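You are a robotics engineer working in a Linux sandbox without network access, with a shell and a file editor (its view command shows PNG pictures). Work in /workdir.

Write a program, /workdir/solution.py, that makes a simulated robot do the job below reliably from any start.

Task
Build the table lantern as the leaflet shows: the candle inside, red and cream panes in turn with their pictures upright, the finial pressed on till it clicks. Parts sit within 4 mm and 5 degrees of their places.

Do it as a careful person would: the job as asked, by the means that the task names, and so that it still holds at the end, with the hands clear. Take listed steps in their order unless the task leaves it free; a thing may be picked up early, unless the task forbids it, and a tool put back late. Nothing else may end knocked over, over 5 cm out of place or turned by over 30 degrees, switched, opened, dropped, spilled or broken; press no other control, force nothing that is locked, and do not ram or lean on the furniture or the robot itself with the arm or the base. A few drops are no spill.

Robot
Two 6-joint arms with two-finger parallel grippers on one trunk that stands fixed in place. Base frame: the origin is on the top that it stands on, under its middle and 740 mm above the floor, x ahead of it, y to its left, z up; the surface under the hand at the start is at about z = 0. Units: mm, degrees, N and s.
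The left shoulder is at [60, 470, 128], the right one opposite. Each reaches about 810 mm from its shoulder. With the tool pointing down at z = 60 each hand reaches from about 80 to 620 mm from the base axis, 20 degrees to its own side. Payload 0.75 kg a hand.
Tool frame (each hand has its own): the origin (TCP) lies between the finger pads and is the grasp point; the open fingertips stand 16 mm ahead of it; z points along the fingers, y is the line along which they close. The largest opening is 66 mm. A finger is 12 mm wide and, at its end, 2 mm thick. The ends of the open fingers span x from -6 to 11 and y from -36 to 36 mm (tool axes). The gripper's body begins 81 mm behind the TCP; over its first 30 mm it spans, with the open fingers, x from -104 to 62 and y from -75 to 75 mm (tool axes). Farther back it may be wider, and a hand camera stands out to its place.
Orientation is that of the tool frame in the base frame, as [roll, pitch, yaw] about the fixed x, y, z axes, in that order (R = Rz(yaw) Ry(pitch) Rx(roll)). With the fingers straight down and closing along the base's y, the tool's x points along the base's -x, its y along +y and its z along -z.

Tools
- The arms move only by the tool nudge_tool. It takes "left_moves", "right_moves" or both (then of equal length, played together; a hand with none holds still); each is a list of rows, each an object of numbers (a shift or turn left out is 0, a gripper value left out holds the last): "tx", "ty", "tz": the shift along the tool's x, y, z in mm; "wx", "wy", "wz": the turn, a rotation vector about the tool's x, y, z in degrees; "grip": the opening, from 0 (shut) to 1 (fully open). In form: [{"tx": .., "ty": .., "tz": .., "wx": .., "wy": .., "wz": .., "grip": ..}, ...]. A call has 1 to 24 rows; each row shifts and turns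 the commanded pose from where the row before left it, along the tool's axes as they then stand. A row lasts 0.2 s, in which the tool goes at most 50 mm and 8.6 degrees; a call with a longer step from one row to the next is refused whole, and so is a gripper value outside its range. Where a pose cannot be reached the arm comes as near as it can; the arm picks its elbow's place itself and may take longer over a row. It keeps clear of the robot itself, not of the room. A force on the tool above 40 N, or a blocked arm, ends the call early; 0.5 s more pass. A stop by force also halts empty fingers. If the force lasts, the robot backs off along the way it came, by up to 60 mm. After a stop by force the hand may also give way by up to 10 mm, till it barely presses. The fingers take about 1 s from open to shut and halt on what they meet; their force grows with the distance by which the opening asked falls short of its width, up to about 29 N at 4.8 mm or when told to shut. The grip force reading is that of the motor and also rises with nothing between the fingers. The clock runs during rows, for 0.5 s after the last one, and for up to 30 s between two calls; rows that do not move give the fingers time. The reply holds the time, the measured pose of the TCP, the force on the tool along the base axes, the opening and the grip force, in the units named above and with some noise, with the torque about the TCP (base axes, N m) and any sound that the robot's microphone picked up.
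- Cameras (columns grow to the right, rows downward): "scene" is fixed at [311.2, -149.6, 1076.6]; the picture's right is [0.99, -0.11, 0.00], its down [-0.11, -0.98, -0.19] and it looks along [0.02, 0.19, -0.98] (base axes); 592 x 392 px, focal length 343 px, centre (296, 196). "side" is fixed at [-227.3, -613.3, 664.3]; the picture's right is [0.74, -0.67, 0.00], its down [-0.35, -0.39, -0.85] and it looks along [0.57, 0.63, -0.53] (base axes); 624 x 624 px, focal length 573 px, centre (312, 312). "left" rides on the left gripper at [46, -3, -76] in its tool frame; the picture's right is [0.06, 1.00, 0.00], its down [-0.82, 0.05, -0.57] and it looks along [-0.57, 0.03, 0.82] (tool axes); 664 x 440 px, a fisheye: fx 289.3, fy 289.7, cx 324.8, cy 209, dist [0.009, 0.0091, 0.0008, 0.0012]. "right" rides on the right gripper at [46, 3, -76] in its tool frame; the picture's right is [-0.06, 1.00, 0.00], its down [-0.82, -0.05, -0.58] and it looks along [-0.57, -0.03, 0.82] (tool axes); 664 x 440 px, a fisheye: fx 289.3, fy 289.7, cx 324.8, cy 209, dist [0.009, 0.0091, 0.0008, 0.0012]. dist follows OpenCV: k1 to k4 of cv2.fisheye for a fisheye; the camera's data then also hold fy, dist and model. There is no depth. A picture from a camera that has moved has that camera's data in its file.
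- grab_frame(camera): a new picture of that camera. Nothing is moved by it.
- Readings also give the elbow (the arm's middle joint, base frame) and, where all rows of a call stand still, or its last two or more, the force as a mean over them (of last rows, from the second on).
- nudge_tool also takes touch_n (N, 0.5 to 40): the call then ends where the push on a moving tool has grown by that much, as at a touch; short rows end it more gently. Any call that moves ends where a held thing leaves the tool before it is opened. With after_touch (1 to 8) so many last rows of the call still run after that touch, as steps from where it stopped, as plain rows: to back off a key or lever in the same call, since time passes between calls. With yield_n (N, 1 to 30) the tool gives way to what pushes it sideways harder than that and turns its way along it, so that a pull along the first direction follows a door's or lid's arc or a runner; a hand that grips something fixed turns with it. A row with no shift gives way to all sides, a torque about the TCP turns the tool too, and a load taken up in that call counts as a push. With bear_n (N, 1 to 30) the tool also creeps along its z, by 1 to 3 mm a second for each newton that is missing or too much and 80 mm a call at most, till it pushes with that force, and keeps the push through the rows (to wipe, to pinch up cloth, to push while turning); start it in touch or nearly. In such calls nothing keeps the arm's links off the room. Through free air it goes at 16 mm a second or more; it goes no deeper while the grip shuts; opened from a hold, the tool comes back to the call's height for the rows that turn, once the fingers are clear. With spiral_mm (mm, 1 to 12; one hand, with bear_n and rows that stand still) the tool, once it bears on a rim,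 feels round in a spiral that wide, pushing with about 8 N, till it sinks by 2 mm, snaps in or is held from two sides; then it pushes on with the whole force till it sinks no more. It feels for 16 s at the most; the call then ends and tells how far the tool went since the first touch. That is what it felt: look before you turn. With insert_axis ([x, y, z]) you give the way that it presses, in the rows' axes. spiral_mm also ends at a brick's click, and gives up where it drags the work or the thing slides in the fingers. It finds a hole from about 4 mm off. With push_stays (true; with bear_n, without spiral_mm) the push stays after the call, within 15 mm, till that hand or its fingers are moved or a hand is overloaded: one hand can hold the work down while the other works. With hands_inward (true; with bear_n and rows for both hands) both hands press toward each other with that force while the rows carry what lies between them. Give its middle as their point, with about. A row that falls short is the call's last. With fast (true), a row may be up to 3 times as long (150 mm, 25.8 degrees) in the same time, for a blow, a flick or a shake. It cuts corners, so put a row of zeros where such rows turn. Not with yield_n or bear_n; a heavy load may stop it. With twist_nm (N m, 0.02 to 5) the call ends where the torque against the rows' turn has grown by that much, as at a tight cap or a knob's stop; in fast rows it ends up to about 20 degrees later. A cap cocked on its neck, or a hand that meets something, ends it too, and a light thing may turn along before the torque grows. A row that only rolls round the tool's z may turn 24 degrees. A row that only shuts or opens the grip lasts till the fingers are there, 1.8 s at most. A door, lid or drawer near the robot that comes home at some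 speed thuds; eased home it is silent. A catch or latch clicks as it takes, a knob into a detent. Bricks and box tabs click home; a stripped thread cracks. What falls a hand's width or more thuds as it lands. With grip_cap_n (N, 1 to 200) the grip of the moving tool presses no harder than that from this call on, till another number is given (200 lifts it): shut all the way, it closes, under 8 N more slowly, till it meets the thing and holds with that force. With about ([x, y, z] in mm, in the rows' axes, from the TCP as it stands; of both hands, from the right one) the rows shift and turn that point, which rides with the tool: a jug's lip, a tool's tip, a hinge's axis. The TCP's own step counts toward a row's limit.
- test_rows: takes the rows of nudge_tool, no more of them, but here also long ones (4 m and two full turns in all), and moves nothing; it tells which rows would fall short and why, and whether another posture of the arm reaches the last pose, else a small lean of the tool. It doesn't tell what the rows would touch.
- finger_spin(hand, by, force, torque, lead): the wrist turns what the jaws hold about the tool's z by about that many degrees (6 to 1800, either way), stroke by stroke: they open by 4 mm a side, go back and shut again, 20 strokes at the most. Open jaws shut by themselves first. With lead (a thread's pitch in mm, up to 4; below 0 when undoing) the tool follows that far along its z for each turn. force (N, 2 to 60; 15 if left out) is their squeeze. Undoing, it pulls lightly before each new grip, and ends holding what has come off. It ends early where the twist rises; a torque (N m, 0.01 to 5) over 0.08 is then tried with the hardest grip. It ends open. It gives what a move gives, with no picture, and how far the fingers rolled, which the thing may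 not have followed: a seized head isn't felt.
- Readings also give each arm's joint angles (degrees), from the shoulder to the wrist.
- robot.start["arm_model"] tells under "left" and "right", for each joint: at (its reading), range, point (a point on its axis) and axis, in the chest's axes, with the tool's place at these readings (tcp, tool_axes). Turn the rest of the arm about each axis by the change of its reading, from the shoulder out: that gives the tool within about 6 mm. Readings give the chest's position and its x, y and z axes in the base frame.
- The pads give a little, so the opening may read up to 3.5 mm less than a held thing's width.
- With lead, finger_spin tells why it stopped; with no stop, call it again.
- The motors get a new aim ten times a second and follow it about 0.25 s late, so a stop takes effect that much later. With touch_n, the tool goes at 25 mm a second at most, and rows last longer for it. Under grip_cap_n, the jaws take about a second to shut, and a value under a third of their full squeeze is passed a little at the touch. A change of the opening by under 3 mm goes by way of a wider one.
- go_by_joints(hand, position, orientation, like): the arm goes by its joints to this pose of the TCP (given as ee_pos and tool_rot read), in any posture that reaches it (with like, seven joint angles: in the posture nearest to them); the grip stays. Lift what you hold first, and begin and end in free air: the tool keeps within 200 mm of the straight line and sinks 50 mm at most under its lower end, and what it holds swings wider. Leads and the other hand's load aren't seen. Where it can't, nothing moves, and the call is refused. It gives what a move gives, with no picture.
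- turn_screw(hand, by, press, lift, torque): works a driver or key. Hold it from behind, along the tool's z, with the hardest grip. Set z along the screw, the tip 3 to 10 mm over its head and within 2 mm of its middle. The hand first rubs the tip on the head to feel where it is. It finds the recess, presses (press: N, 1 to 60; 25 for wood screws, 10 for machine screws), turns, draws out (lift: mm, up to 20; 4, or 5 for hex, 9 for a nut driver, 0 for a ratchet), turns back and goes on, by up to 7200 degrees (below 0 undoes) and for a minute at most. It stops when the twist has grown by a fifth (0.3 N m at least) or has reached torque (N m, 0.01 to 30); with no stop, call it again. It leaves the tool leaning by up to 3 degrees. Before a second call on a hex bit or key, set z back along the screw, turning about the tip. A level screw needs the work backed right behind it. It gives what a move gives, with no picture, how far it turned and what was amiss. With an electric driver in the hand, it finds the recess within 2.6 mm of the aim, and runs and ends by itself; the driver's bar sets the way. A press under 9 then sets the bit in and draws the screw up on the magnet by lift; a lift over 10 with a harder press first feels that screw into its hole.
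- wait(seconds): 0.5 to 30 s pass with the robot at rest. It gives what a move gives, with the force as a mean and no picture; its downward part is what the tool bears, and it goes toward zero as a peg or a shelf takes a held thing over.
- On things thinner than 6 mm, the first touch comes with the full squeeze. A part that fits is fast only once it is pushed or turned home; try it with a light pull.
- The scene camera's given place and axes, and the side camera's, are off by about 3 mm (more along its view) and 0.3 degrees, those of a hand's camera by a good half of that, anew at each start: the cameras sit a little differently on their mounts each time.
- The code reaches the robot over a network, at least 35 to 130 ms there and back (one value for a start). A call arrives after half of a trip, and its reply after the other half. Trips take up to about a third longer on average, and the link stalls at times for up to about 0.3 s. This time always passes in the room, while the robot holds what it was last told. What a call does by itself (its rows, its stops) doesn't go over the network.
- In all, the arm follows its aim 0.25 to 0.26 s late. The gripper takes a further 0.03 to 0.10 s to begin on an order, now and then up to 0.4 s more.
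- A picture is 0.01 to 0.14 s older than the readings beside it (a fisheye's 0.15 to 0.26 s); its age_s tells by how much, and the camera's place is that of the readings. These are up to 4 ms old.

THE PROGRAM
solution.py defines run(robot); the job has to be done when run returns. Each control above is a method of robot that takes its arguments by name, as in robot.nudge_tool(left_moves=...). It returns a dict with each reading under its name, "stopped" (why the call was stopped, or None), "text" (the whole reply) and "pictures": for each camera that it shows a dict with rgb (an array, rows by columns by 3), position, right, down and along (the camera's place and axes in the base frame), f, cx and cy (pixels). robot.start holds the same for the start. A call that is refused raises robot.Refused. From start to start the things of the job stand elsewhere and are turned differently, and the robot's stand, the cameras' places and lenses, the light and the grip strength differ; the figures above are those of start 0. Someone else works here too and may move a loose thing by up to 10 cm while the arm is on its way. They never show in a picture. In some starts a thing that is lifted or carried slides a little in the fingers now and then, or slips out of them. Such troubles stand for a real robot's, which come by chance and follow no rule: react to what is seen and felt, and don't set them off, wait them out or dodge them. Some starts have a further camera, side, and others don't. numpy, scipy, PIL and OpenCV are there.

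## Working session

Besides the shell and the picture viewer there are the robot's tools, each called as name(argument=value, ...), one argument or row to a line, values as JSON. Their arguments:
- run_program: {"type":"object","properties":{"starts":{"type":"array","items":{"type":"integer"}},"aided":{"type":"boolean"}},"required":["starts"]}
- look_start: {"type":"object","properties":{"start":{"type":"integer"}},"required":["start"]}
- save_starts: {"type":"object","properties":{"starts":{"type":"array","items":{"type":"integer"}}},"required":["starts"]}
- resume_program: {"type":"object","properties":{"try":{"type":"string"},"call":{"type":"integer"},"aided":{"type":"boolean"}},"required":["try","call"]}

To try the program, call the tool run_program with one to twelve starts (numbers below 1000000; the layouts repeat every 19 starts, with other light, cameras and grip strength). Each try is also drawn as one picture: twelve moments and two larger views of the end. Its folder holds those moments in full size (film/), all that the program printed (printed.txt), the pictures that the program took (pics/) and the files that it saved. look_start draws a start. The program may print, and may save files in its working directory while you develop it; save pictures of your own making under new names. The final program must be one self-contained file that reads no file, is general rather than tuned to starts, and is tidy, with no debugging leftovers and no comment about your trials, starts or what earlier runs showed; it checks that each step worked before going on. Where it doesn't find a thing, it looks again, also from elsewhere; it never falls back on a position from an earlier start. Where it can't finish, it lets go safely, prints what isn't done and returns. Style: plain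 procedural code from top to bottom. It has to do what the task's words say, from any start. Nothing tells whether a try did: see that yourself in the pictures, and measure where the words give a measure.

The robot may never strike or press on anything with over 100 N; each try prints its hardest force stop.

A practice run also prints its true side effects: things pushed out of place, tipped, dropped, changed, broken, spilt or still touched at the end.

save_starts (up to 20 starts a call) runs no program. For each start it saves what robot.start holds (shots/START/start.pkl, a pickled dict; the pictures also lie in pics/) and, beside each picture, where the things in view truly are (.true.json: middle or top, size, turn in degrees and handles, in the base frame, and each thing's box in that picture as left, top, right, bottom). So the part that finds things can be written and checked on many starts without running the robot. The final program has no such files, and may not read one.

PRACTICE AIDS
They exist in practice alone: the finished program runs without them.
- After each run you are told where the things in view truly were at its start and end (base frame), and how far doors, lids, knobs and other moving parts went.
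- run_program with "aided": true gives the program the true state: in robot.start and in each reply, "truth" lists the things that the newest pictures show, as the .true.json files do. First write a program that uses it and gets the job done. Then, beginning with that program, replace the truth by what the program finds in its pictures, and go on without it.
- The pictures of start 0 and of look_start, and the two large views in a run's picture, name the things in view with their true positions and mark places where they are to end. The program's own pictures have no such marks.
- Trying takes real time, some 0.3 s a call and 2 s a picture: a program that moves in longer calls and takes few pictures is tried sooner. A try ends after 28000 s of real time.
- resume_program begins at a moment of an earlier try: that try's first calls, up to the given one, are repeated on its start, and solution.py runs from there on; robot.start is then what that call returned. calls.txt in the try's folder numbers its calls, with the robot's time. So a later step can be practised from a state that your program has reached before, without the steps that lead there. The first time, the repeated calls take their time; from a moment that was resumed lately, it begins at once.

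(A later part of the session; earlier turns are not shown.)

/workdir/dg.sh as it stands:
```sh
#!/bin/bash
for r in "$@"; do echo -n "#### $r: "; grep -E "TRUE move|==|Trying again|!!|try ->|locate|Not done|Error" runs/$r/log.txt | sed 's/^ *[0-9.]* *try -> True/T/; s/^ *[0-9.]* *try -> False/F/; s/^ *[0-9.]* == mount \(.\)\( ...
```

run_program(
  starts=[5016,5020,5021,5022,5023,5024,5025,5026,5039,5044,5048,5063],
  aided=true,
)

```text
start 5016: the program ran to its end; ended at 929 s after 680 calls; force stops 0; side effects: none; picture: runs/028_start5016/film.png
truly, at the start (base frame, mm): lantern plinth middle [362.0, -28.0, 13.0], turned -86.0 degrees; battery candle middle [194.0, -83.0, 38.0], turned 151.0 degrees; lantern post middle [241.0, 372.0, 69.0], turned -90.0 degrees; red pane middle [346.0, 350.0, 62.0], turned -90.0 degrees; lantern post middle [241.0, 327.0, 69.0], turned -90.0 degrees; cream pane middle [436.0, 350.0, 62.0], turned -90.0 degrees; lantern post middle [241.0, 282.0, 69.0], turned -90.0 degrees; red pane middle [346.0, 260.0, 62.0], turned -90.0 degrees; lantern post middle [241.0, 237.0, 69.0], turned -90.0 degrees; cream pane middle [436.0, 260.0, 62.0], turned -90.0 degrees; lantern post middle [241.0, 192.0, 69.0], turned -90.0 degrees; red pane middle [346.0, 170.0, 62.0], turned -90.0 degrees; lantern post middle [241.0, 147.0, 69.0], turned -90.0 degrees; cream pane middle [436.0, 170.0, 62.0], turned -90.0 degrees; lantern roof middle [352.0, -305.0, 41.0], turned -93.0 degrees; brass finial middle [193.0, -185.0, 25.0], turned 65.0 degrees
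truly, at the end (base frame, mm): lantern plinth middle [255.0, 26.0, 13.0], turned -86.0 degrees; battery candle middle [255.0, 26.0, 48.0], turned 140.0 degrees; lantern post middle [250.0, 92.0, 76.0], turned -25.0 degrees; red pane middle [224.0, 72.0, 67.0], turned -146.0 degrees; lantern post middle [196.0, 55.0, 76.0], turned -40.0 degrees; cream pane middle [279.0, 78.0, 67.0], turned 154.0 degrees; lantern post middle [310.0, 64.0, 76.0], turned -11.0 degrees; red pane middle [314.0, 31.0, 67.0], turned -86.0 degrees; lantern post middle [200.0, -11.0, 76.0], turned -11.0 degrees; cream pane middle [198.0, 22.0, 67.0], turned -86.0 degrees; lantern post middle [315.0, -2.0, 76.0], turned -26.0 degrees; red pane middle [229.0, -27.0, 67.0], turned -26.0 degrees; lantern post middle [260.0, -40.0, 76.0], turned -103.0 degrees; cream pane middle [288.0, -23.0, 67.0], turned -146.0 degrees; lantern roof middle [254.0, 27.0, 162.0], turned -85.0 degrees; brass finial middle [254.0, 27.0, 204.0], turned 160.0 degrees
The lantern is built.

start 5020: the program ran to its end; ended at 911 s after 651 calls; force stops 0; side effects: none; picture: runs/028_start5020/film.png
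truly, at the start (base frame, mm): lantern plinth middle [367.0, 33.0, 13.0], turned -64.0 degrees; battery candle middle [164.0, 56.0, 38.0], turned 98.0 degrees; lantern post middle [291.0, 422.0, 69.0], turned -90.0 degrees; red pane middle [396.0, 400.0, 62.0], turned -90.0 degrees; lantern post middle [291.0, 377.0, 69.0], turned -90.0 degrees; cream pane middle [486.0, 400.0, 62.0], turned -90.0 degrees; lantern post middle [291.0, 332.0, 69.0], turned -90.0 degrees; red pane middle [396.0, 310.0, 62.0], turned -90.0 degrees; lantern post middle [291.0, 287.0, 69.0], turned -90.0 degrees; cream pane middle [486.0, 310.0, 62.0], turned -90.0 degrees; lantern post middle [291.0, 242.0, 69.0], turned -90.0 degrees; red pane middle [396.0, 220.0, 62.0], turned -90.0 degrees; lantern post middle [291.0, 197.0, 69.0], turned -90.0 degrees; cream pane middle [486.0, 220.0, 62.0], turned -90.0 degrees; lantern roof middle [425.0, -219.0, 41.0], turned 100.0 degrees; brass finial middle [201.0, -138.0, 20.0], turned 74.0 degrees
truly, at the end (base frame, mm): lantern plinth middle [279.0, 40.0, 13.0], turned -64.0 degrees; battery candle middle [278.0, 39.0, 48.0], turned 64.0 degrees; lantern post middle [250.0, 99.0, 76.0], turned 130.0 degrees; red pane middle [232.0, 72.0, 67.0], turned -124.0 degrees; lantern post middle [213.0, 44.0, 76.0], turned 131.0 degrees; cream pane middle [283.0, 97.0, 67.0], turned 176.0 degrees; lantern post middle [316.0, 94.0, 76.0], turned 161.0 degrees; red pane middle [332.0, 66.0, 67.0], turned -64.0 degrees; lantern post middle [241.0, -15.0, 76.0], turned -94.0 degrees; cream pane middle [227.0, 15.0, 67.0], turned 116.0 degrees; lantern post middle [344.0, 35.0, 76.0], turned -125.0 degrees; red pane middle [274.0, -18.0, 67.0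], turned 176.0 degrees; lantern post middle [307.0, -20.0, 76.0], turned -109.0 degrees; cream pane middle [326.0, 7.0, 67.0], turned -124.0 degrees; lantern roof middle [279.0, 39.0, 162.0], turned 116.0 degrees; brass finial middle [279.0, 39.0, 204.0], turned 115.0 degrees
The lantern is built.

start 5021: the program ran to its end; ended at 893 s after 652 calls; force stops 0; side effects: none; picture: runs/028_start5021/film.png
truly, at the start (base frame, mm): lantern plinth middle [292.0, -24.0, 13.0], turned -98.0 degrees; battery candle middle [-4.0, -183.0, 38.0], turned 149.0 degrees; lantern post middle [191.0, 372.0, 69.0], turned -90.0 degrees; red pane middle [296.0, 350.0, 62.0], turned -90.0 degrees; lantern post middle [191.0, 327.0, 69.0], turned -90.0 degrees; cream pane middle [386.0, 350.0, 62.0], turned -90.0 degrees; lantern post middle [191.0, 282.0, 69.0], turned -90.0 degrees; red pane middle [296.0, 260.0, 62.0], turned -90.0 degrees; lantern post middle [191.0, 237.0, 69.0], turned -90.0 degrees; cream pane middle [386.0, 260.0, 62.0], turned -90.0 degrees; lantern post middle [191.0, 192.0, 69.0], turned -90.0 degrees; red pane middle [296.0, 170.0, 62.0], turned -90.0 degrees; lantern post middle [191.0, 147.0, 69.0], turned -90.0 degrees; cream pane middle [386.0, 170.0, 62.0], turned -90.0 degrees; lantern roof middle [323.0, -280.0, 41.0], turned -90.0 degrees; brass finial middle [71.0, -139.0, 20.0], turned 82.0 degrees
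truly, at the end (base frame, mm): lantern plinth middle [243.0, 26.0, 13.0], turned -96.0 degrees; battery candle middle [243.0, 25.0, 48.0], turned 174.0 degrees; lantern post middle [250.0, 91.0, 76.0], turned -21.0 degrees; red pane middle [276.0, 72.0, 67.0], turned -36.0 degrees; lantern post middle [190.0, 64.0, 76.0], turned -7.0 degrees; cream pane middle [220.0, 78.0, 67.0], turned -156.0 degrees; lantern post middle [303.0, 53.0, 76.0], turned 24.0 degrees; red pane middle [184.0, 32.0, 67.0], turned -96.0 degrees; lantern post middle [183.0, -1.0, 76.0], turned -6.0 degrees; cream pane middle [302.0, 20.0, 67.0], turned -96.0 degrees; lantern post middle [297.0, -13.0, 76.0], turned -156.0 degrees; red pane middle [267.0, -28.0, 67.0], turned 24.0 degrees; lantern post middle [236.0, -40.0, 76.0], turned -140.0 degrees; cream pane middle [210.0, -21.0, 67.0], turned 145.0 degrees; lantern roof middle [242.0, 26.0, 162.0], turned -36.0 degrees; brass finial middle [242.0, 26.0, 204.0], turned 92.0 degrees
The lantern is built.

start 5022: the program ran to its end; ended at 1029 s after 776 calls; force stops 0; side effects: none; picture: runs/028_start5022/film.png
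truly, at the start (base frame, mm): lantern plinth middle [229.0, -12.0, 13.0], turned -20.0 degrees; battery candle middle [-12.0, -195.0, 38.0], turned -121.0 degrees; lantern post middle [191.0, 372.0, 69.0], turned -90.0 degrees; red pane middle [296.0, 350.0, 62.0], turned -90.0 degrees; lantern post middle [191.0, 327.0, 69.0], turned -90.0 degrees; cream pane middle [386.0, 350.0, 62.0], turned -90.0 degrees; lantern post middle [191.0, 282.0, 69.0], turned -90.0 degrees; red pane middle [296.0, 260.0, 62.0], turned -90.0 degrees; lantern post middle [191.0, 237.0, 69.0], turned -90.0 degrees; cream pane middle [386.0, 260.0, 62.0], turned -90.0 degrees; lantern post middle [191.0, 192.0, 69.0], turned -90.0 degrees; red pane middle [296.0, 170.0, 62.0], turned -90.0 degrees; lantern post middle [191.0, 147.0, 69.0], turned -90.0 degrees; cream pane middle [386.0, 170.0, 62.0], turned -90.0 degrees; lantern roof middle [323.0, -280.0, 41.0], turned -90.0 degrees; brass finial middle [204.0, -281.0, 25.0], turned 78.0 degrees
truly, at the end (base frame, mm): lantern plinth middle [230.0, 14.0, 13.0], turned -21.0 degrees; battery candle middle [230.0, 13.0, 48.0], turned -68.0 degrees; lantern post middle [220.0, 79.0, 76.0], turned -21.0 degrees; red pane middle [193.0, 60.0, 67.0], turned 39.0 degrees; lantern post middle [168.0, 37.0, 76.0], turned -6.0 degrees; cream pane middle [250.0, 67.0, 67.0], turned 159.0 degrees; lantern post middle [281.0, 55.0, 76.0], turned 9.0 degrees; red pane middle [288.0, 23.0, 67.0], turned -81.0 degrees; lantern post middle [178.0, -28.0, 76.0], turned -7.0 degrees; cream pane middle [173.0, 4.0, 67.0], turned -81.0 degrees; lantern post middle [291.0, -10.0, 76.0], turned 144.0 degrees; red pane middle [209.0, -42.0, 67.0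], turned -21.0 degrees; lantern post middle [240.0, -52.0, 76.0], turned 160.0 degrees; cream pane middle [267.0, -32.0, 67.0], turned -141.0 degrees; lantern roof middle [229.0, 14.0, 162.0], turned -81.0 degrees; brass finial middle [229.0, 14.0, 204.0], turned -169.0 degrees
The lantern is built.

start 5023: the program ran to its end; ended at 962 s after 714 calls; force stops 0; side effects: none; picture: runs/028_start5023/film.png
truly, at the start (base frame, mm): lantern plinth middle [252.0, -3.0, 13.0], turned 174.0 degrees; battery candle middle [53.0, -82.0, 38.0], turned 32.0 degrees; lantern post middle [141.0, 372.0, 69.0], turned -90.0 degrees; red pane middle [246.0, 350.0, 62.0], turned -90.0 degrees; lantern post middle [141.0, 327.0, 69.0], turned -90.0 degrees; cream pane middle [336.0, 350.0, 62.0], turned -90.0 degrees; lantern post middle [141.0, 282.0, 69.0], turned -90.0 degrees; red pane middle [246.0, 260.0, 62.0], turned -90.0 degrees; lantern post middle [141.0, 237.0, 69.0], turned -90.0 degrees; cream pane middle [336.0, 260.0, 62.0], turned -90.0 degrees; lantern post middle [141.0, 192.0, 69.0], turned -90.0 degrees; red pane middle [246.0, 170.0, 62.0], turned -90.0 degrees; lantern post middle [141.0, 147.0, 69.0], turned -90.0 degrees; cream pane middle [336.0, 170.0, 62.0], turned -90.0 degrees; lantern roof middle [273.0, -280.0, 41.0], turned -90.0 degrees; brass finial middle [20.0, -293.0, 20.0], turned -38.0 degrees
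truly, at the end (base frame, mm): lantern plinth middle [223.0, 18.0, 13.0], turned 173.0 degrees; battery candle middle [223.0, 17.0, 48.0], turned 23.0 degrees; lantern post middle [197.0, 79.0, 76.0], turned -37.0 degrees; red pane middle [179.0, 51.0, 67.0], turned 53.0 degrees; lantern post middle [262.0, 70.0, 76.0], turned 34.0 degrees; cream pane middle [230.0, 77.0, 67.0], turned 173.0 degrees; lantern post middle [157.0, 26.0, 76.0], turned 7.0 degrees; red pane middle [277.0, 41.0, 67.0], turned 113.0 degrees; lantern post middle [288.0, 10.0, 76.0], turned -6.0 degrees; cream pane middle [170.0, -4.0, 67.0], turned 113.0 degrees; lantern post middle [183.0, -35.0, 76.0], turned 23.0 degrees; red pane middle [216.0, -41.0, 67.0], turned -7.0 degrees; lantern post middle [248.0, -43.0, 76.0], turned 24.0 degrees; cream pane middle [269.0, -16.0, 67.0], turned -127.0 degrees; lantern roof middle [224.0, 17.0, 162.0], turned 173.0 degrees; brass finial middle [224.0, 17.0, 204.0], turned -169.0 degrees
The lantern is built.

start 5024: the program ran to its end; ended at 886 s after 661 calls; force stops 0; side effects: none; picture: runs/028_start5024/film.png
truly, at the start (base frame, mm): lantern plinth middle [260.0, -19.0, 13.0], turned 1.0 degrees; battery candle middle [90.0, -164.0, 38.0], turned -127.0 degrees; lantern post middle [166.0, 365.0, 69.0], turned -88.0 degrees; red pane middle [272.0, 346.0, 62.0], turned -88.0 degrees; lantern post middle [168.0, 320.0, 69.0], turned -88.0 degrees; cream pane middle [362.0, 349.0, 62.0], turned -88.0 degrees; lantern post middle [169.0, 275.0, 69.0], turned -88.0 degrees; red pane middle [274.0, 256.0, 62.0], turned -88.0 degrees; lantern post middle [170.0, 230.0, 69.0], turned -88.0 degrees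; cream pane middle [364.0, 259.0, 62.0], turned -88.0 degrees; lantern post middle [171.0, 185.0, 69.0], turned -88.0 degrees; red pane middle [277.0, 166.0, 62.0], turned -88.0 degrees; lantern post middle [173.0, 140.0, 69.0], turned -88.0 degrees; cream pane middle [367.0, 169.0, 62.0], turned -88.0 degrees; lantern roof middle [323.0, -280.0, 41.0], turned -90.0 degrees; brass finial middle [111.0, -299.0, 20.0], turned -130.0 degrees
truly, at the end (base frame, mm): lantern plinth middle [227.0, 21.0, 13.0], turned 2.0 degrees; battery candle middle [227.0, 20.0, 48.0], turned -137.0 degrees; lantern post middle [192.0, 77.0, 76.0], turned -58.0 degrees; red pane middle [177.0, 48.0, 67.0], turned 62.0 degrees; lantern post middle [258.0, 79.0, 76.0], turned 31.0 degrees; cream pane middle [226.0, 75.0, 67.0], turned -178.0 degrees; lantern post middle [161.0, 19.0, 76.0], turned 1.0 degrees; red pane middle [276.0, 50.0, 67.0], turned -58.0 degrees; lantern post middle [293.0, 22.0, 76.0], turned 1.0 degrees; cream pane middle [178.0, -10.0, 67.0], turned 122.0 degrees; lantern post middle [195.0, -38.0, 76.0], turned 31.0 degrees; red pane middle [228.0, -39.0, 67.0], turned 2.0 degrees; lantern post middle [261.0, -36.0, 76.0], turned -178.0 degrees; cream pane middle [277.0, -7.0, 67.0], turned -118.0 degrees; lantern roof middle [227.0, 20.0, 162.0], turned -119.0 degrees; brass finial middle [227.0, 20.0, 204.0], turned 127.0 degrees
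The lantern is built.

start 5025: the program ran to its end; ended at 1054 s after 759 calls; force stops 0; side effects: none; picture: runs/028_start5025/film.png
truly, at the start (base frame, mm): lantern plinth middle [272.0, -28.0, 13.0], turned -81.0 degrees; battery candle middle [56.0, -157.0, 38.0], turned -116.0 degrees; lantern post middle [141.0, 372.0, 69.0], turned -90.0 degrees; red pane middle [246.0, 350.0, 62.0], turned -90.0 degrees; lantern post middle [141.0, 327.0, 69.0], turned -90.0 degrees; cream pane middle [336.0, 350.0, 62.0], turned -90.0 degrees; lantern post middle [141.0, 282.0, 69.0], turned -90.0 degrees; red pane middle [246.0, 260.0, 62.0], turned -90.0 degrees; lantern post middle [141.0, 237.0, 69.0], turned -90.0 degrees; cream pane middle [336.0, 260.0, 62.0], turned -90.0 degrees; lantern post middle [141.0, 192.0, 69.0], turned -90.0 degrees; red pane middle [246.0, 170.0, 62.0], turned -90.0 degrees; lantern post middle [141.0, 147.0, 69.0], turned -90.0 degrees; cream pane middle [336.0, 170.0, 62.0], turned -90.0 degrees; lantern roof middle [273.0, -280.0, 41.0], turned -90.0 degrees; brass finial middle [81.0, -48.0, 20.0], turned 145.0 degrees
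truly, at the end (base frame, mm): lantern plinth middle [232.0, 22.0, 13.0], turned -81.0 degrees; battery candle middle [233.0, 21.0, 48.0], turned -77.0 degrees; lantern post middle [221.0, 87.0, 76.0], turned -50.0 degrees; red pane middle [196.0, 66.0, 67.0], turned 40.0 degrees; lantern post middle [170.0, 45.0, 76.0], turned 24.0 degrees; cream pane middle [254.0, 77.0, 67.0], turned 159.0 degrees; lantern post middle [283.0, 63.0, 76.0], turned 40.0 degrees; red pane middle [291.0, 32.0, 67.0], turned 99.0 degrees; lantern post middle [182.0, -20.0, 76.0], turned 24.0 degrees; cream pane middle [176.0, 12.0, 67.0], turned -81.0 degrees; lantern post middle [294.0, -2.0, 76.0], turned -21.0 degrees; red pane middle [212.0, -32.0, 67.0], turned -21.0 degrees; lantern post middle [243.0, -43.0, 76.0], turned 24.0 degrees; cream pane middle [269.0, -23.0, 67.0], turned -141.0 degrees; lantern roof middle [233.0, 21.0, 162.0], turned -21.0 degrees; brass finial middle [233.0, 21.0, 204.0], turned 1.0 degrees
The lantern is built.

start 5026: the program ran to its end; ended at 1135 s after 786 calls; force stops 0; side effects: none; picture: runs/028_start5026/film.png
truly, at the start (base frame, mm): lantern plinth middle [385.0, 3.0, 13.0], turned 87.0 degrees; battery candle middle [122.0, -240.0, 38.0], turned 74.0 degrees; lantern post middle [241.0, 372.0, 69.0], turned -90.0 degrees; red pane middle [346.0, 350.0, 62.0], turned -90.0 degrees; lantern post middle [241.0, 327.0, 69.0], turned -90.0 degrees; cream pane middle [436.0, 350.0, 62.0], turned -90.0 degrees; lantern post middle [241.0, 282.0, 69.0], turned -90.0 degrees; red pane middle [346.0, 260.0, 62.0], turned -90.0 degrees; lantern post middle [241.0, 237.0, 69.0], turned -90.0 degrees;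 cream pane middle [436.0, 260.0, 62.0], turned -90.0 degrees; lantern post middle [241.0, 192.0, 69.0], turned -90.0 degrees; red pane middle [346.0, 170.0, 62.0], turned -90.0 degrees; lantern post middle [241.0, 147.0, 69.0], turned -90.0 degrees; cream pane middle [436.0, 170.0, 62.0], turned -90.0 degrees; lantern roof middle [375.0, -347.0, 41.0], turned 179.0 degrees; brass finial middle [158.0, 43.0, 20.0], turned -41.0 degrees
truly, at the end (base frame, mm): lantern plinth middle [231.0, 25.0, 13.0], turned 86.0 degrees; battery candle middle [231.0, 25.0, 48.0], turned 144.0 degrees; lantern post middle [237.0, 91.0, 76.0], turned -34.0 degrees; red pane middle [263.0, 73.0, 67.0], turned 146.0 degrees; lantern post middle [177.0, 62.0, 76.0], turned -34.0 degrees; cream pane middle [206.0, 77.0, 67.0], turned -154.0 degrees; lantern post middle [291.0, 54.0, 76.0], turned -19.0 degrees; red pane middle [172.0, 30.0, 67.0], turned -94.0 degrees; lantern post middle [172.0, -3.0, 76.0], turned -34.0 degrees; cream pane middle [287.0, 21.0, 67.0], turned -94.0 degrees; lantern post middle [286.0, -12.0, 76.0], turned -34.0 degrees; red pane middle [256.0, -26.0, 67.0], turned -154.0 degrees; lantern post middle [227.0, -41.0, 76.0], turned -104.0 degrees; cream pane middle [199.0, -22.0, 67.0], turned 146.0 degrees; lantern roof middle [231.0, 25.0, 162.0], turned -154.0 degrees; brass finial middle [231.0, 25.0, 204.0], turned -102.0 degrees
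The lantern is built.

start 5039: the program ran to its end; ended at 871 s after 660 calls; force stops 0; side effects: none; picture: runs/028_start5039/film.png
truly, at the start (base frame, mm): lantern plinth middle [367.0, 33.0, 13.0], turned -64.0 degrees; battery candle middle [164.0, 56.0, 38.0], turned 98.0 degrees; lantern post middle [291.0, 422.0, 69.0], turned -90.0 degrees; red pane middle [396.0, 400.0, 62.0], turned -90.0 degrees; lantern post middle [291.0, 377.0, 69.0], turned -90.0 degrees; cream pane middle [486.0, 400.0, 62.0], turned -90.0 degrees; lantern post middle [291.0, 332.0, 69.0], turned -90.0 degrees; red pane middle [396.0, 310.0, 62.0], turned -90.0 degrees; lantern post middle [291.0, 287.0, 69.0], turned -90.0 degrees; cream pane middle [486.0, 310.0, 62.0], turned -90.0 degrees; lantern post middle [291.0, 242.0, 69.0], turned -90.0 degrees; red pane middle [396.0, 220.0, 62.0], turned -90.0 degrees; lantern post middle [291.0, 197.0, 69.0], turned -90.0 degrees; cream pane middle [486.0, 220.0, 62.0], turned -90.0 degrees; lantern roof middle [425.0, -219.0, 41.0], turned 100.0 degrees; brass finial middle [201.0, -138.0, 20.0], turned 74.0 degrees
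truly, at the end (base frame, mm): lantern plinth middle [286.0, 43.0, 13.0], turned -64.0 degrees; battery candle middle [286.0, 43.0, 48.0], turned 109.0 degrees; lantern post middle [257.0, 102.0, 76.0], turned 131.0 degrees; red pane middle [237.0, 76.0, 67.0], turned -124.0 degrees; lantern post middle [221.0, 48.0, 76.0], turned 131.0 degrees; cream pane middle [291.0, 98.0, 67.0], turned 176.0 degrees; lantern post middle [323.0, 98.0, 76.0], turned 152.0 degrees; red pane middle [337.0, 68.0, 67.0], turned -64.0 degrees; lantern post middle [249.0, -12.0, 76.0], turned -94.0 degrees; cream pane middle [237.0, 19.0, 67.0], turned 116.0 degrees; lantern post middle [352.0, 38.0, 76.0], turned -124.0 degrees; red pane middle [282.0, -16.0, 67.0], turned 176.0 degrees; lantern post middle [315.0, -17.0, 76.0], turned -109.0 degrees; cream pane middle [334.0, 11.0, 67.0], turned -124.0 degrees; lantern roof middle [287.0, 42.0, 162.0], turned 116.0 degrees; brass finial middle [287.0, 42.0, 204.0], turned 116.0 degrees
The lantern is built.

start 5044: the program ran to its end; ended at 1049 s after 749 calls; force stops 0; side effects: none; picture: runs/028_start5044/film.png
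truly, at the start (base frame, mm): lantern plinth middle [272.0, -28.0, 13.0], turned -81.0 degrees; battery candle middle [56.0, -157.0, 38.0], turned -116.0 degrees; lantern post middle [141.0, 372.0, 69.0], turned -90.0 degrees; red pane middle [246.0, 350.0, 62.0], turned -90.0 degrees; lantern post middle [141.0, 327.0, 69.0], turned -90.0 degrees; cream pane middle [336.0, 350.0, 62.0], turned -90.0 degrees; lantern post middle [141.0, 282.0, 69.0], turned -90.0 degrees; red pane middle [246.0, 260.0, 62.0], turned -90.0 degrees; lantern post middle [141.0, 237.0, 69.0], turned -90.0 degrees; cream pane middle [336.0, 260.0, 62.0], turned -90.0 degrees; lantern post middle [141.0, 192.0, 69.0], turned -90.0 degrees; red pane middle [246.0, 170.0, 62.0], turned -90.0 degrees; lantern post middle [141.0, 147.0, 69.0], turned -90.0 degrees; cream pane middle [336.0, 170.0, 62.0], turned -90.0 degrees; lantern roof middle [273.0, -280.0, 41.0], turned -90.0 degrees; brass finial middle [81.0, -48.0, 20.0], turned 145.0 degrees
truly, at the end (base frame, mm): lantern plinth middle [235.0, 20.0, 13.0], turned -80.0 degrees; battery candle middle [235.0, 20.0, 48.0], turned -167.0 degrees; lantern post middle [224.0, 86.0, 76.0], turned -34.0 degrees; red pane middle [199.0, 64.0, 67.0], turned 40.0 degrees; lantern post middle [173.0, 43.0, 76.0], turned 25.0 degrees; cream pane middle [255.0, 74.0, 67.0], turned 160.0 degrees; lantern post middle [286.0, 63.0, 76.0], turned 40.0 degrees; red pane middle [291.0, 30.0, 67.0], turned 100.0 degrees; lantern post middle [185.0, -22.0, 76.0], turned 25.0 degrees; cream pane middle [179.0, 11.0, 67.0], turned -80.0 degrees; lantern post middle [297.0, -2.0, 76.0], turned -20.0 degrees; red pane middle [215.0, -36.0, 67.0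], turned -20.0 degrees; lantern post middle [247.0, -45.0, 76.0], turned 10.0 degrees; cream pane middle [272.0, -23.0, 67.0], turned -140.0 degrees; lantern roof middle [236.0, 20.0, 162.0], turned -20.0 degrees; brass finial middle [236.0, 20.0, 204.0], turned 109.0 degrees
The lantern is built.

start 5048: the program ran to its end; ended at 965 s after 719 calls; force stops 0; side effects: none; picture: runs/028_start5048/film.png
truly, at the start (base frame, mm): lantern plinth middle [197.0, -17.0, 13.0], turned 106.0 degrees; battery candle middle [357.0, -7.0, 38.0], turned 83.0 degrees; lantern post middle [177.0, 367.0, 69.0], turned -88.0 degrees; red pane middle [283.0, 348.0, 62.0], turned -88.0 degrees; lantern post middle [178.0, 322.0, 69.0], turned -88.0 degrees; cream pane middle [373.0, 350.0, 62.0], turned -88.0 degrees; lantern post middle [180.0, 277.0, 69.0], turned -88.0 degrees; red pane middle [285.0, 258.0, 62.0], turned -88.0 degrees; lantern post middle [181.0, 232.0, 69.0], turned -88.0 degrees; cream pane middle [375.0, 260.0, 62.0], turned -88.0 degrees; lantern post middle [182.0, 187.0, 69.0], turned -88.0 degrees; red pane middle [288.0, 168.0, 62.0], turned -88.0 degrees; lantern post middle [183.0, 142.0, 69.0], turned -88.0 degrees; cream pane middle [378.0, 170.0, 62.0], turned -88.0 degrees; lantern roof middle [323.0, -280.0, 41.0], turned -90.0 degrees; brass finial middle [85.0, -242.0, 20.0], turned 30.0 degrees
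truly, at the end (base frame, mm): lantern plinth middle [204.0, 8.0, 13.0], turned 105.0 degrees; battery candle middle [204.0, 8.0, 48.0], turned 97.0 degrees; lantern post middle [186.0, 72.0, 76.0], turned -44.0 degrees; red pane middle [161.0, 50.0, 67.0], turned 45.0 degrees; lantern post middle [140.0, 25.0, 76.0], turned 0.0 degrees; cream pane middle [218.0, 61.0, 67.0], turned 165.0 degrees; lantern post middle [250.0, 55.0, 76.0], turned 30.0 degrees; red pane middle [261.0, 24.0, 67.0], turned 105.0 degrees; lantern post middle [158.0, -38.0, 76.0], turned 31.0 degrees; cream pane middle [148.0, -7.0, 67.0], turned 105.0 degrees; lantern post middle [268.0, -9.0, 76.0], turned -15.0 degrees; red pane middle [189.0, -47.0, 67.0], turned -15.0 degrees; lantern post middle [221.0, -55.0, 76.0], turned 165.0 degrees; cream pane middle [244.0, -32.0, 67.0], turned -135.0 degrees; lantern roof middle [204.0, 8.0, 162.0], turned -75.0 degrees; brass finial middle [204.0, 8.0, 204.0], turned 104.0 degrees
The lantern is built.

start 5063: the program ran to its end; ended at 1068 s after 743 calls; force stops 0; side effects: none; picture: runs/028_start5063/film.png
truly, at the start (base frame, mm): lantern plinth middle [272.0, -28.0, 13.0], turned -81.0 degrees; battery candle middle [56.0, -157.0, 38.0], turned -116.0 degrees; lantern post middle [141.0, 372.0, 69.0], turned -90.0 degrees; red pane middle [246.0, 350.0, 62.0], turned -90.0 degrees; lantern post middle [141.0, 327.0, 69.0], turned -90.0 degrees; cream pane middle [336.0, 350.0, 62.0], turned -90.0 degrees; lantern post middle [141.0, 282.0, 69.0], turned -90.0 degrees; red pane middle [246.0, 260.0, 62.0], turned -90.0 degrees; lantern post middle [141.0, 237.0, 69.0], turned -90.0 degrees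; cream pane middle [336.0, 260.0, 62.0], turned -90.0 degrees; lantern post middle [141.0, 192.0, 69.0], turned -90.0 degrees; red pane middle [246.0, 170.0, 62.0], turned -90.0 degrees; lantern post middle [141.0, 147.0, 69.0], turned -90.0 degrees; cream pane middle [336.0, 170.0, 62.0], turned -90.0 degrees; lantern roof middle [273.0, -280.0, 41.0], turned -90.0 degrees; brass finial middle [81.0, -48.0, 20.0], turned 145.0 degrees
truly, at the end (base frame, mm): lantern plinth middle [237.0, 20.0, 13.0], turned -80.0 degrees; battery candle middle [237.0, 19.0, 48.0], turned -167.0 degrees; lantern post middle [226.0, 85.0, 76.0], turned -35.0 degrees; red pane middle [200.0, 64.0, 67.0], turned 40.0 degrees; lantern post middle [175.0, 43.0, 76.0], turned 25.0 degrees; cream pane middle [256.0, 74.0, 67.0], turned 160.0 degrees; lantern post middle [287.0, 62.0, 76.0], turned 40.0 degrees; red pane middle [295.0, 31.0, 67.0], turned 100.0 degrees; lantern post middle [186.0, -22.0, 76.0], turned 25.0 degrees; cream pane middle [180.0, 11.0, 67.0], turned -80.0 degrees; lantern post middle [299.0, -3.0, 76.0], turned -20.0 degrees; red pane middle [217.0, -33.0, 67.0], turned -20.0 degrees; lantern post middle [248.0, -45.0, 76.0], turned 10.0 degrees; cream pane middle [274.0, -24.0, 67.0], turned -140.0 degrees; lantern roof middle [237.0, 19.0, 162.0], turned -20.0 degrees; brass finial middle [237.0, 19.0, 204.0], turned 19.0 degrees
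The lantern is built.
```

```bash
cd /workdir && cp bak/solution_027.py solution.py && md5sum solution.py core.py && wc solution.py && grep -n "open(\|pickle\|truth\|import " solution.py; ./dg.sh $(cd runs; ls -d 028*) 2>&1 | tail -60
```

```text
6e20593d4eab6ac9c741eee74f1b8931  solution.py
6e20593d4eab6ac9c741eee74f1b8931  core.py
  2298  14027 106578 solution.py
10:from itertools import islice
12:import cv2
13:import numpy as np
14:from scipy.spatial import ConvexHull
15:from scipy.spatial.transform import Rotation
#### 028_start5016: Lpl Lro Lfi Lca 105.3 TRUE move lantern plinth [362.0, -28.0, 13.0] -86.0 -> [255.0, 26.0, 13.0] -86.0 0 ca:T Lfi 162.7 == set_aside finial Lfi 203.1 TRUE move brass finial [112.0, -146.0, 58.0] 155.0 -> [113.0, -144.0, 20.0] 155.0 0 re:T re:T re:T cr:T cr:T cr:T po:T po:T po:T po:T po:T po:T ro:T fi:T snap 
#### 028_start5020: Lpl Lro Lfi Lca 104.5 TRUE move lantern plinth [367.0, 33.0, 13.0] -64.0 -> [279.0, 40.0, 13.0] -64.0 0 ca:T Lfi re:FT re:T re:T cr:T cr:T cr:T po:T po:T po:T po:T po:T po:T ro:T 856.7 TRUE move lantern roof [280.0, 39.0, 164.0] 116.0 -> [279.0, 39.0, 162.0] 116.0 0 fi:T snap 
#### 028_start5021: Lpl Lro Lfi Lca 101.2 TRUE move lantern plinth [292.0, -24.0, 13.0] -98.0 -> [243.0, 26.0, 13.0] -96.0 0 ca:T Lfi re:T re:T re:T cr:T cr:T cr:T po:T po:T po:T po:T po:T po:T ro:T fi:T snap 
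#### 028_start5022: Lpl Lro Lfi Lca 93.5 TRUE move lantern plinth [229.0, -12.0, 13.0] -20.0 -> [230.0, 14.0, 13.0] -21.0 0 ca:T Lfi re:FFFF <the red pane 2 does not go into its place.> re:T re:FT re:T cr:T cr:FT cr:T po:T po:T po:FT po:T po:T po:T ro:T 966.9 TRUE move lantern roof [229.0, 15.0, 165.0] -81.0 -> [229.0, 14.0, 162.0] -81.0 0 fi:FT snap 
#### 028_start5023: Lpl Lro Lfi Lca 97.1 TRUE move lantern plinth [252.0, -3.0, 13.0] 174.0 -> [223.0, 18.0, 13.0] 173.0 0 ca:T Lfi <the right arm was held up (it fell short).> Lfi re:T re:FFFT re:T cr:T cr:T cr:T po:T po:T po:T po:T po:T po:T ro:T fi:895.9 TRUE move brass finial [20.0, -293.0, 20.0] -38.0 -> [46.0, -247.0, 20.0] -37.0 0 <the finial is not where it was.> fi:Lfi T snap 957.6 TRUE move brass finial [223.0, 16.0, 205.0] -169.0 -> [224.0, 17.0, 204.0] -169.0 0 
#### 028_start5024: Lpl Lro Lfi Lca 98.7 TRUE move lantern plinth [260.0, -19.0, 13.0] 1.0 -> [227.0, 21.0, 13.0] 2.0 0 ca:T Lfi re:T re:T re:T cr:T cr:T cr:T po:T po:T po:T po:T po:T po:T ro:T 836.1 TRUE move lantern roof [228.0, 19.0, 164.0] -119.0 -> [227.0, 20.0, 162.0] -119.0 0 fi:T snap 
#### 028_start5025: Lpl Lro Lfi Lca 103.4 TRUE move lantern plinth [272.0, -28.0, 13.0] -81.0 -> [232.0, 22.0, 13.0] -81.0 0 ca:T Lfi 157.2 == set_aside finial Lfi 215.4 TRUE move brass finial [31.0, -166.0, 57.0] -50.0 -> [32.0, -164.0, 20.0] -50.0 0 re:T re:FT re:T cr:T cr:FFFT cr:T po:T po:T po:T po:T po:T po:FF <the post 6 does not go into its place.> po:T ro:T fi:990.5 !! stopped in row 2 (right hand):the held thing left the tool; the commanded pose is now the measured one | None [[0.2, 0.1, -0.1], [0.7, 0.3, 3.4]] [22.4, 0.0] <the finial slipped out of the fingers.> fi:Lfi 997.5 TRUE move brass finial [32.0, -164.0, 20.0] -50.0 -> [33.0, -166.0, 20.0] -64.0 0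 T snap 
#### 028_start5026: Lpl Lro Lfi Lca 77.4 == set_aside finial Lfi 127.9 TRUE move brass finial [85.0, 155.0, 60.0] -111.0 -> [88.0, 156.0, 20.0] -111.0 0 167.9 TRUE move lantern plinth [385.0, 3.0, 13.0] 87.0 -> [231.0, 25.0, 13.0] 86.0 0 ca:T Lfi re:T re:T re:FFFT cr:T cr:FFFF <the cream pane 2 does not go into its place.> cr:T cr:T po:T po:T po:T po:T po:T po:T ro:T fi:T snap 1130.1 TRUE move brass finial [230.0, 25.0, 206.0] -102.0 -> [231.0, 25.0, 204.0] -102.0 0 
#### 028_start5039: Lpl Lro Lfi Lca 100.5 TRUE move lantern plinth [367.0, 33.0, 13.0] -64.0 -> [286.0, 43.0, 13.0] -64.0 0 ca:T Lfi re:T re:T re:T cr:FT cr:T cr:T po:T po:T po:T po:T po:T po:T ro:T fi:T snap 866.3 TRUE move brass finial [286.0, 41.0, 206.0] 116.0 -> [287.0, 42.0, 204.0] 116.0 0 
#### 028_start5044: Lpl Lro Lfi Lca 107.8 TRUE move lantern plinth [272.0, -28.0, 13.0] -81.0 -> [235.0, 20.0, 13.0] -80.0 0 ca:FFFF <the candle does not go into its place.> ca:T 203.1 TRUE move battery candle [235.0, 20.0, 50.0] -167.0 -> [235.0, 20.0, 48.0] -167.0 0 Lfi 210.6 == set_aside finial Lfi 254.5 TRUE move brass finial [30.0, -166.0, 60.0] 40.0 -> [30.0, -165.0, 20.0] 40.0 0 re:T re:T re:T cr:T cr:T cr:FT po:T po:T po:T po:T po:T po:T ro:T fi:T snap 
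#### 028_start5048: Lpl Lro Lfi Lca 95.7 TRUE move lantern plinth [197.0, -17.0, 13.0] 106.0 -> [204.0, 8.0, 13.0] 105.0 0 ca:T Lfi re:T re:T re:T cr:FT cr:FT cr:FT po:T po:FT po:T po:T po:T po:T ro:T 916.8 TRUE move lantern roof [206.0, 7.0, 167.0] -75.0 -> [204.0, 8.0, 162.0] -75.0 0 fi:T snap 
#### 028_start5063: Lpl Lro Lfi Lca 105.3 TRUE move lantern plinth [272.0, -28.0, 13.0] -81.0 -> [237.0, 20.0, 13.0] -80.0 0 ca:T Lfi 157.3 == set_aside finial Lfi 218.5 TRUE move brass finial [32.0, -168.0, 60.0] -50.0 -> [32.0, -164.0, 20.0] -50.0 0 re:FT re:T re:T cr:T cr:T cr:FFT po:T po:FF <the post 2 does not go into its place.> po:T po:T po:T po:T po:T ro:T fi:T snap 
```

```bash
cd /workdir && cat meas.py && sed -n 1,140p solution.py
```

```text
import numpy as np,sys
# per line: start | plinth x y yaw | candle x y | (post x y, pane x y yaw) x 6, panes red/cream in turn as listed | roof x y yaw | finial x y
for line in open(sys.argv[1]):
    v=np.array(line.split(),float);s,P,yaw=int(v[0]),v[1:3],v[3];r=v[6:36].reshape(6,5)
    def miss(xy,ring,first):
        a=np.radians(yaw+first+60*np.arange(6));d=np.linalg.norm(P+ring*np.c_[np.cos(a),np.sin(a)]-xy,axis=1);return d.min(),d.argmin()
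    posts=[miss(x[:2],66,0) for x in r];panes=[miss(x[2:4],57.13,30) for x in r]
    w=lambda a,p:abs((a+p/2)%p-p/2)
    turn=max([w(x[4]-(yaw+30+60*k+90),180) for x,(d,k) in zip(r,panes)]+[w(v[38]-yaw,60)])
    red={k%2 for d,k in panes[::2]};cream={k%2 for d,k in panes[1::2]}
    print(s,'candle %.1f posts %.1f panes %.1f roof %.1f finial-on-roof %.1f turn %.0f'%(np.linalg.norm(v[4:6]-P),max(posts)[0],max(panes)[0],np.linalg.norm(v[36:38]-P),np.linalg.norm(v[39:41]-v[36:38]),turn),
          'in turn' if len(red)==len(cream)==1 and red!=cream and len({k for d,k in panes})==len({k for d,k in posts})==6 else 'WRONG')
"""Builds the table lantern: candle, red panes, cream panes, posts, roof, finial.

Things are found by their colours and then measured by fitting their outlines to the hand cameras'
pictures. The plinth is first drawn to where both arms reach it. Each part is measured in the
fingers together with its seat, lowered into it, and looked at once more after it is let go.

Poses are 4 x 4 matrices in mm; small motions are 6-vectors of a shift (mm) and a
rotation vector (degrees). A part's own frame has its origin in the middle of its foot.
"""
from itertools import islice

import cv2
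import numpy as np
from scipy.spatial import ConvexHull
from scipy.spatial.transform import Rotation

inv = np.linalg.inv
norm = np.linalg.norm
DEG = np.pi / 180


class Trouble(Exception):
    """A step went wrong."""


# ---------------------------------------------------------------- poses

def pose(shift=(0, 0, 0), turn=(0, 0, 0)):
    T = np.eye(4)
    T[:3, :3] = cv2.Rodrigues(np.array(turn, float) * DEG)[0]
    T[:3, 3] = shift
    return T


def flat(x, y, z=0.0, yaw=0.0):
    return pose((x, y, z), (0, 0, yaw))


def from_axes(axes, origin):
    u, _, v = np.linalg.svd(np.array(axes, float).T)
    T = pose(origin)
    T[:3, :3] = u @ v
    return T


def turn_of(R):
    return Rotation.from_matrix(R[:3, :3]).as_rotvec(degrees=True)


def motion(T):
    return np.r_[T[:3, 3], turn_of(T)]


def gap(A, B):
    """The shift and turn, in base axes, that take pose B to pose A."""
    return np.r_[A[:3, 3] - B[:3, 3], turn_of(A[:3, :3] @ B[:3, :3].T)]


def moved(T, d):
    """Pose T shifted and turned about its own origin by d, in base axes."""
    out = pose(T[:3, 3] + d[:3], d[3:])
    out[:3, :3] = out[:3, :3] @ T[:3, :3]
    return out


def raised(T, dz):
    return pose((0, 0, dz)) @ T


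def backed(T, distance, slant):
    """The tool's pose T drawn back: straight up or, if slant, along the fingers."""
    return T @ pose((0, 0, -distance)) if slant else raised(T, distance)


def turned(T, yaw):
    return T @ flat(0, 0, 0, yaw)


def apply(T, points):
    return np.asarray(points, float) @ T[:3, :3].T + T[:3, 3]


def yaw_of(T):
    return np.arctan2(T[1, 0], T[0, 0]) / DEG


def bearing_of(vector):
    return np.arctan2(vector[1], vector[0]) / DEG


def lean_of(T):
    return np.arccos(np.clip(T[2, 2], -1, 1)) / DEG


def wrap(angle, period=360.0):
    return (angle + period / 2) % period - period / 2


def ring(radius, z, count=6, first=0.0):
    a = (first + np.arange(count) * 360.0 / count) * DEG
    return np.c_[radius * np.cos(a), radius * np.sin(a), np.full(count, float(z))]


def box(x0, x1, y0, y1, z0, z1):
    return np.array([(x, y, z) for x in (x0, x1) for y in (y0, y1) for z in (z0, z1)], float)


def solid(corners):
    """The planes (normal, offset) of a convex body."""
    return np.unique(ConvexHull(corners).equations.round(5), axis=0)


def hidden(eye, points, bodies):
    """Which points have one of the bodies, each (planes, pose), between them and the eye."""
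    out = np.zeros(len(points), bool)
    for planes, T in bodies:
        planes = planes @ inv(T)
        start = planes[:, :3] @ eye + planes[:, 3]
        rate = (points - eye) @ planes[:, :3].T
        t = -start / np.where(np.abs(rate) < 1e-9, 1e-9, rate)
        enter = np.where(rate < 0, t, 0).max(1)
        leave = np.where(rate >= 0, t, 1).min(1)
        out |= (enter < leave) & (enter < 1)
    return out


# ---------------------------------------------------------------- cameras

GAMMA = 2.2


def make_view(picture):
    """A picture with its lens and its camera's pose as given."""
    light = cv2.GaussianBlur((np.asarray(picture['rgb'], np.float32) / 255) ** GAMMA, (0, 0), 0.6)
    return dict(T=from_axes([picture['right'], picture['down'], picture['along']], picture['position']),
                f=np.array([picture['f'], picture.get('fy', picture['f'])], float),
                centre=np.array([picture['cx'], picture['cy']], float),
                fisheye=picture.get('model') == 'fisheye', dist=np.array(picture.get('dist', [0.0] * 4), float),
                light=light, rgb=255 * light ** (1 / GAMMA), blocks=[])
```

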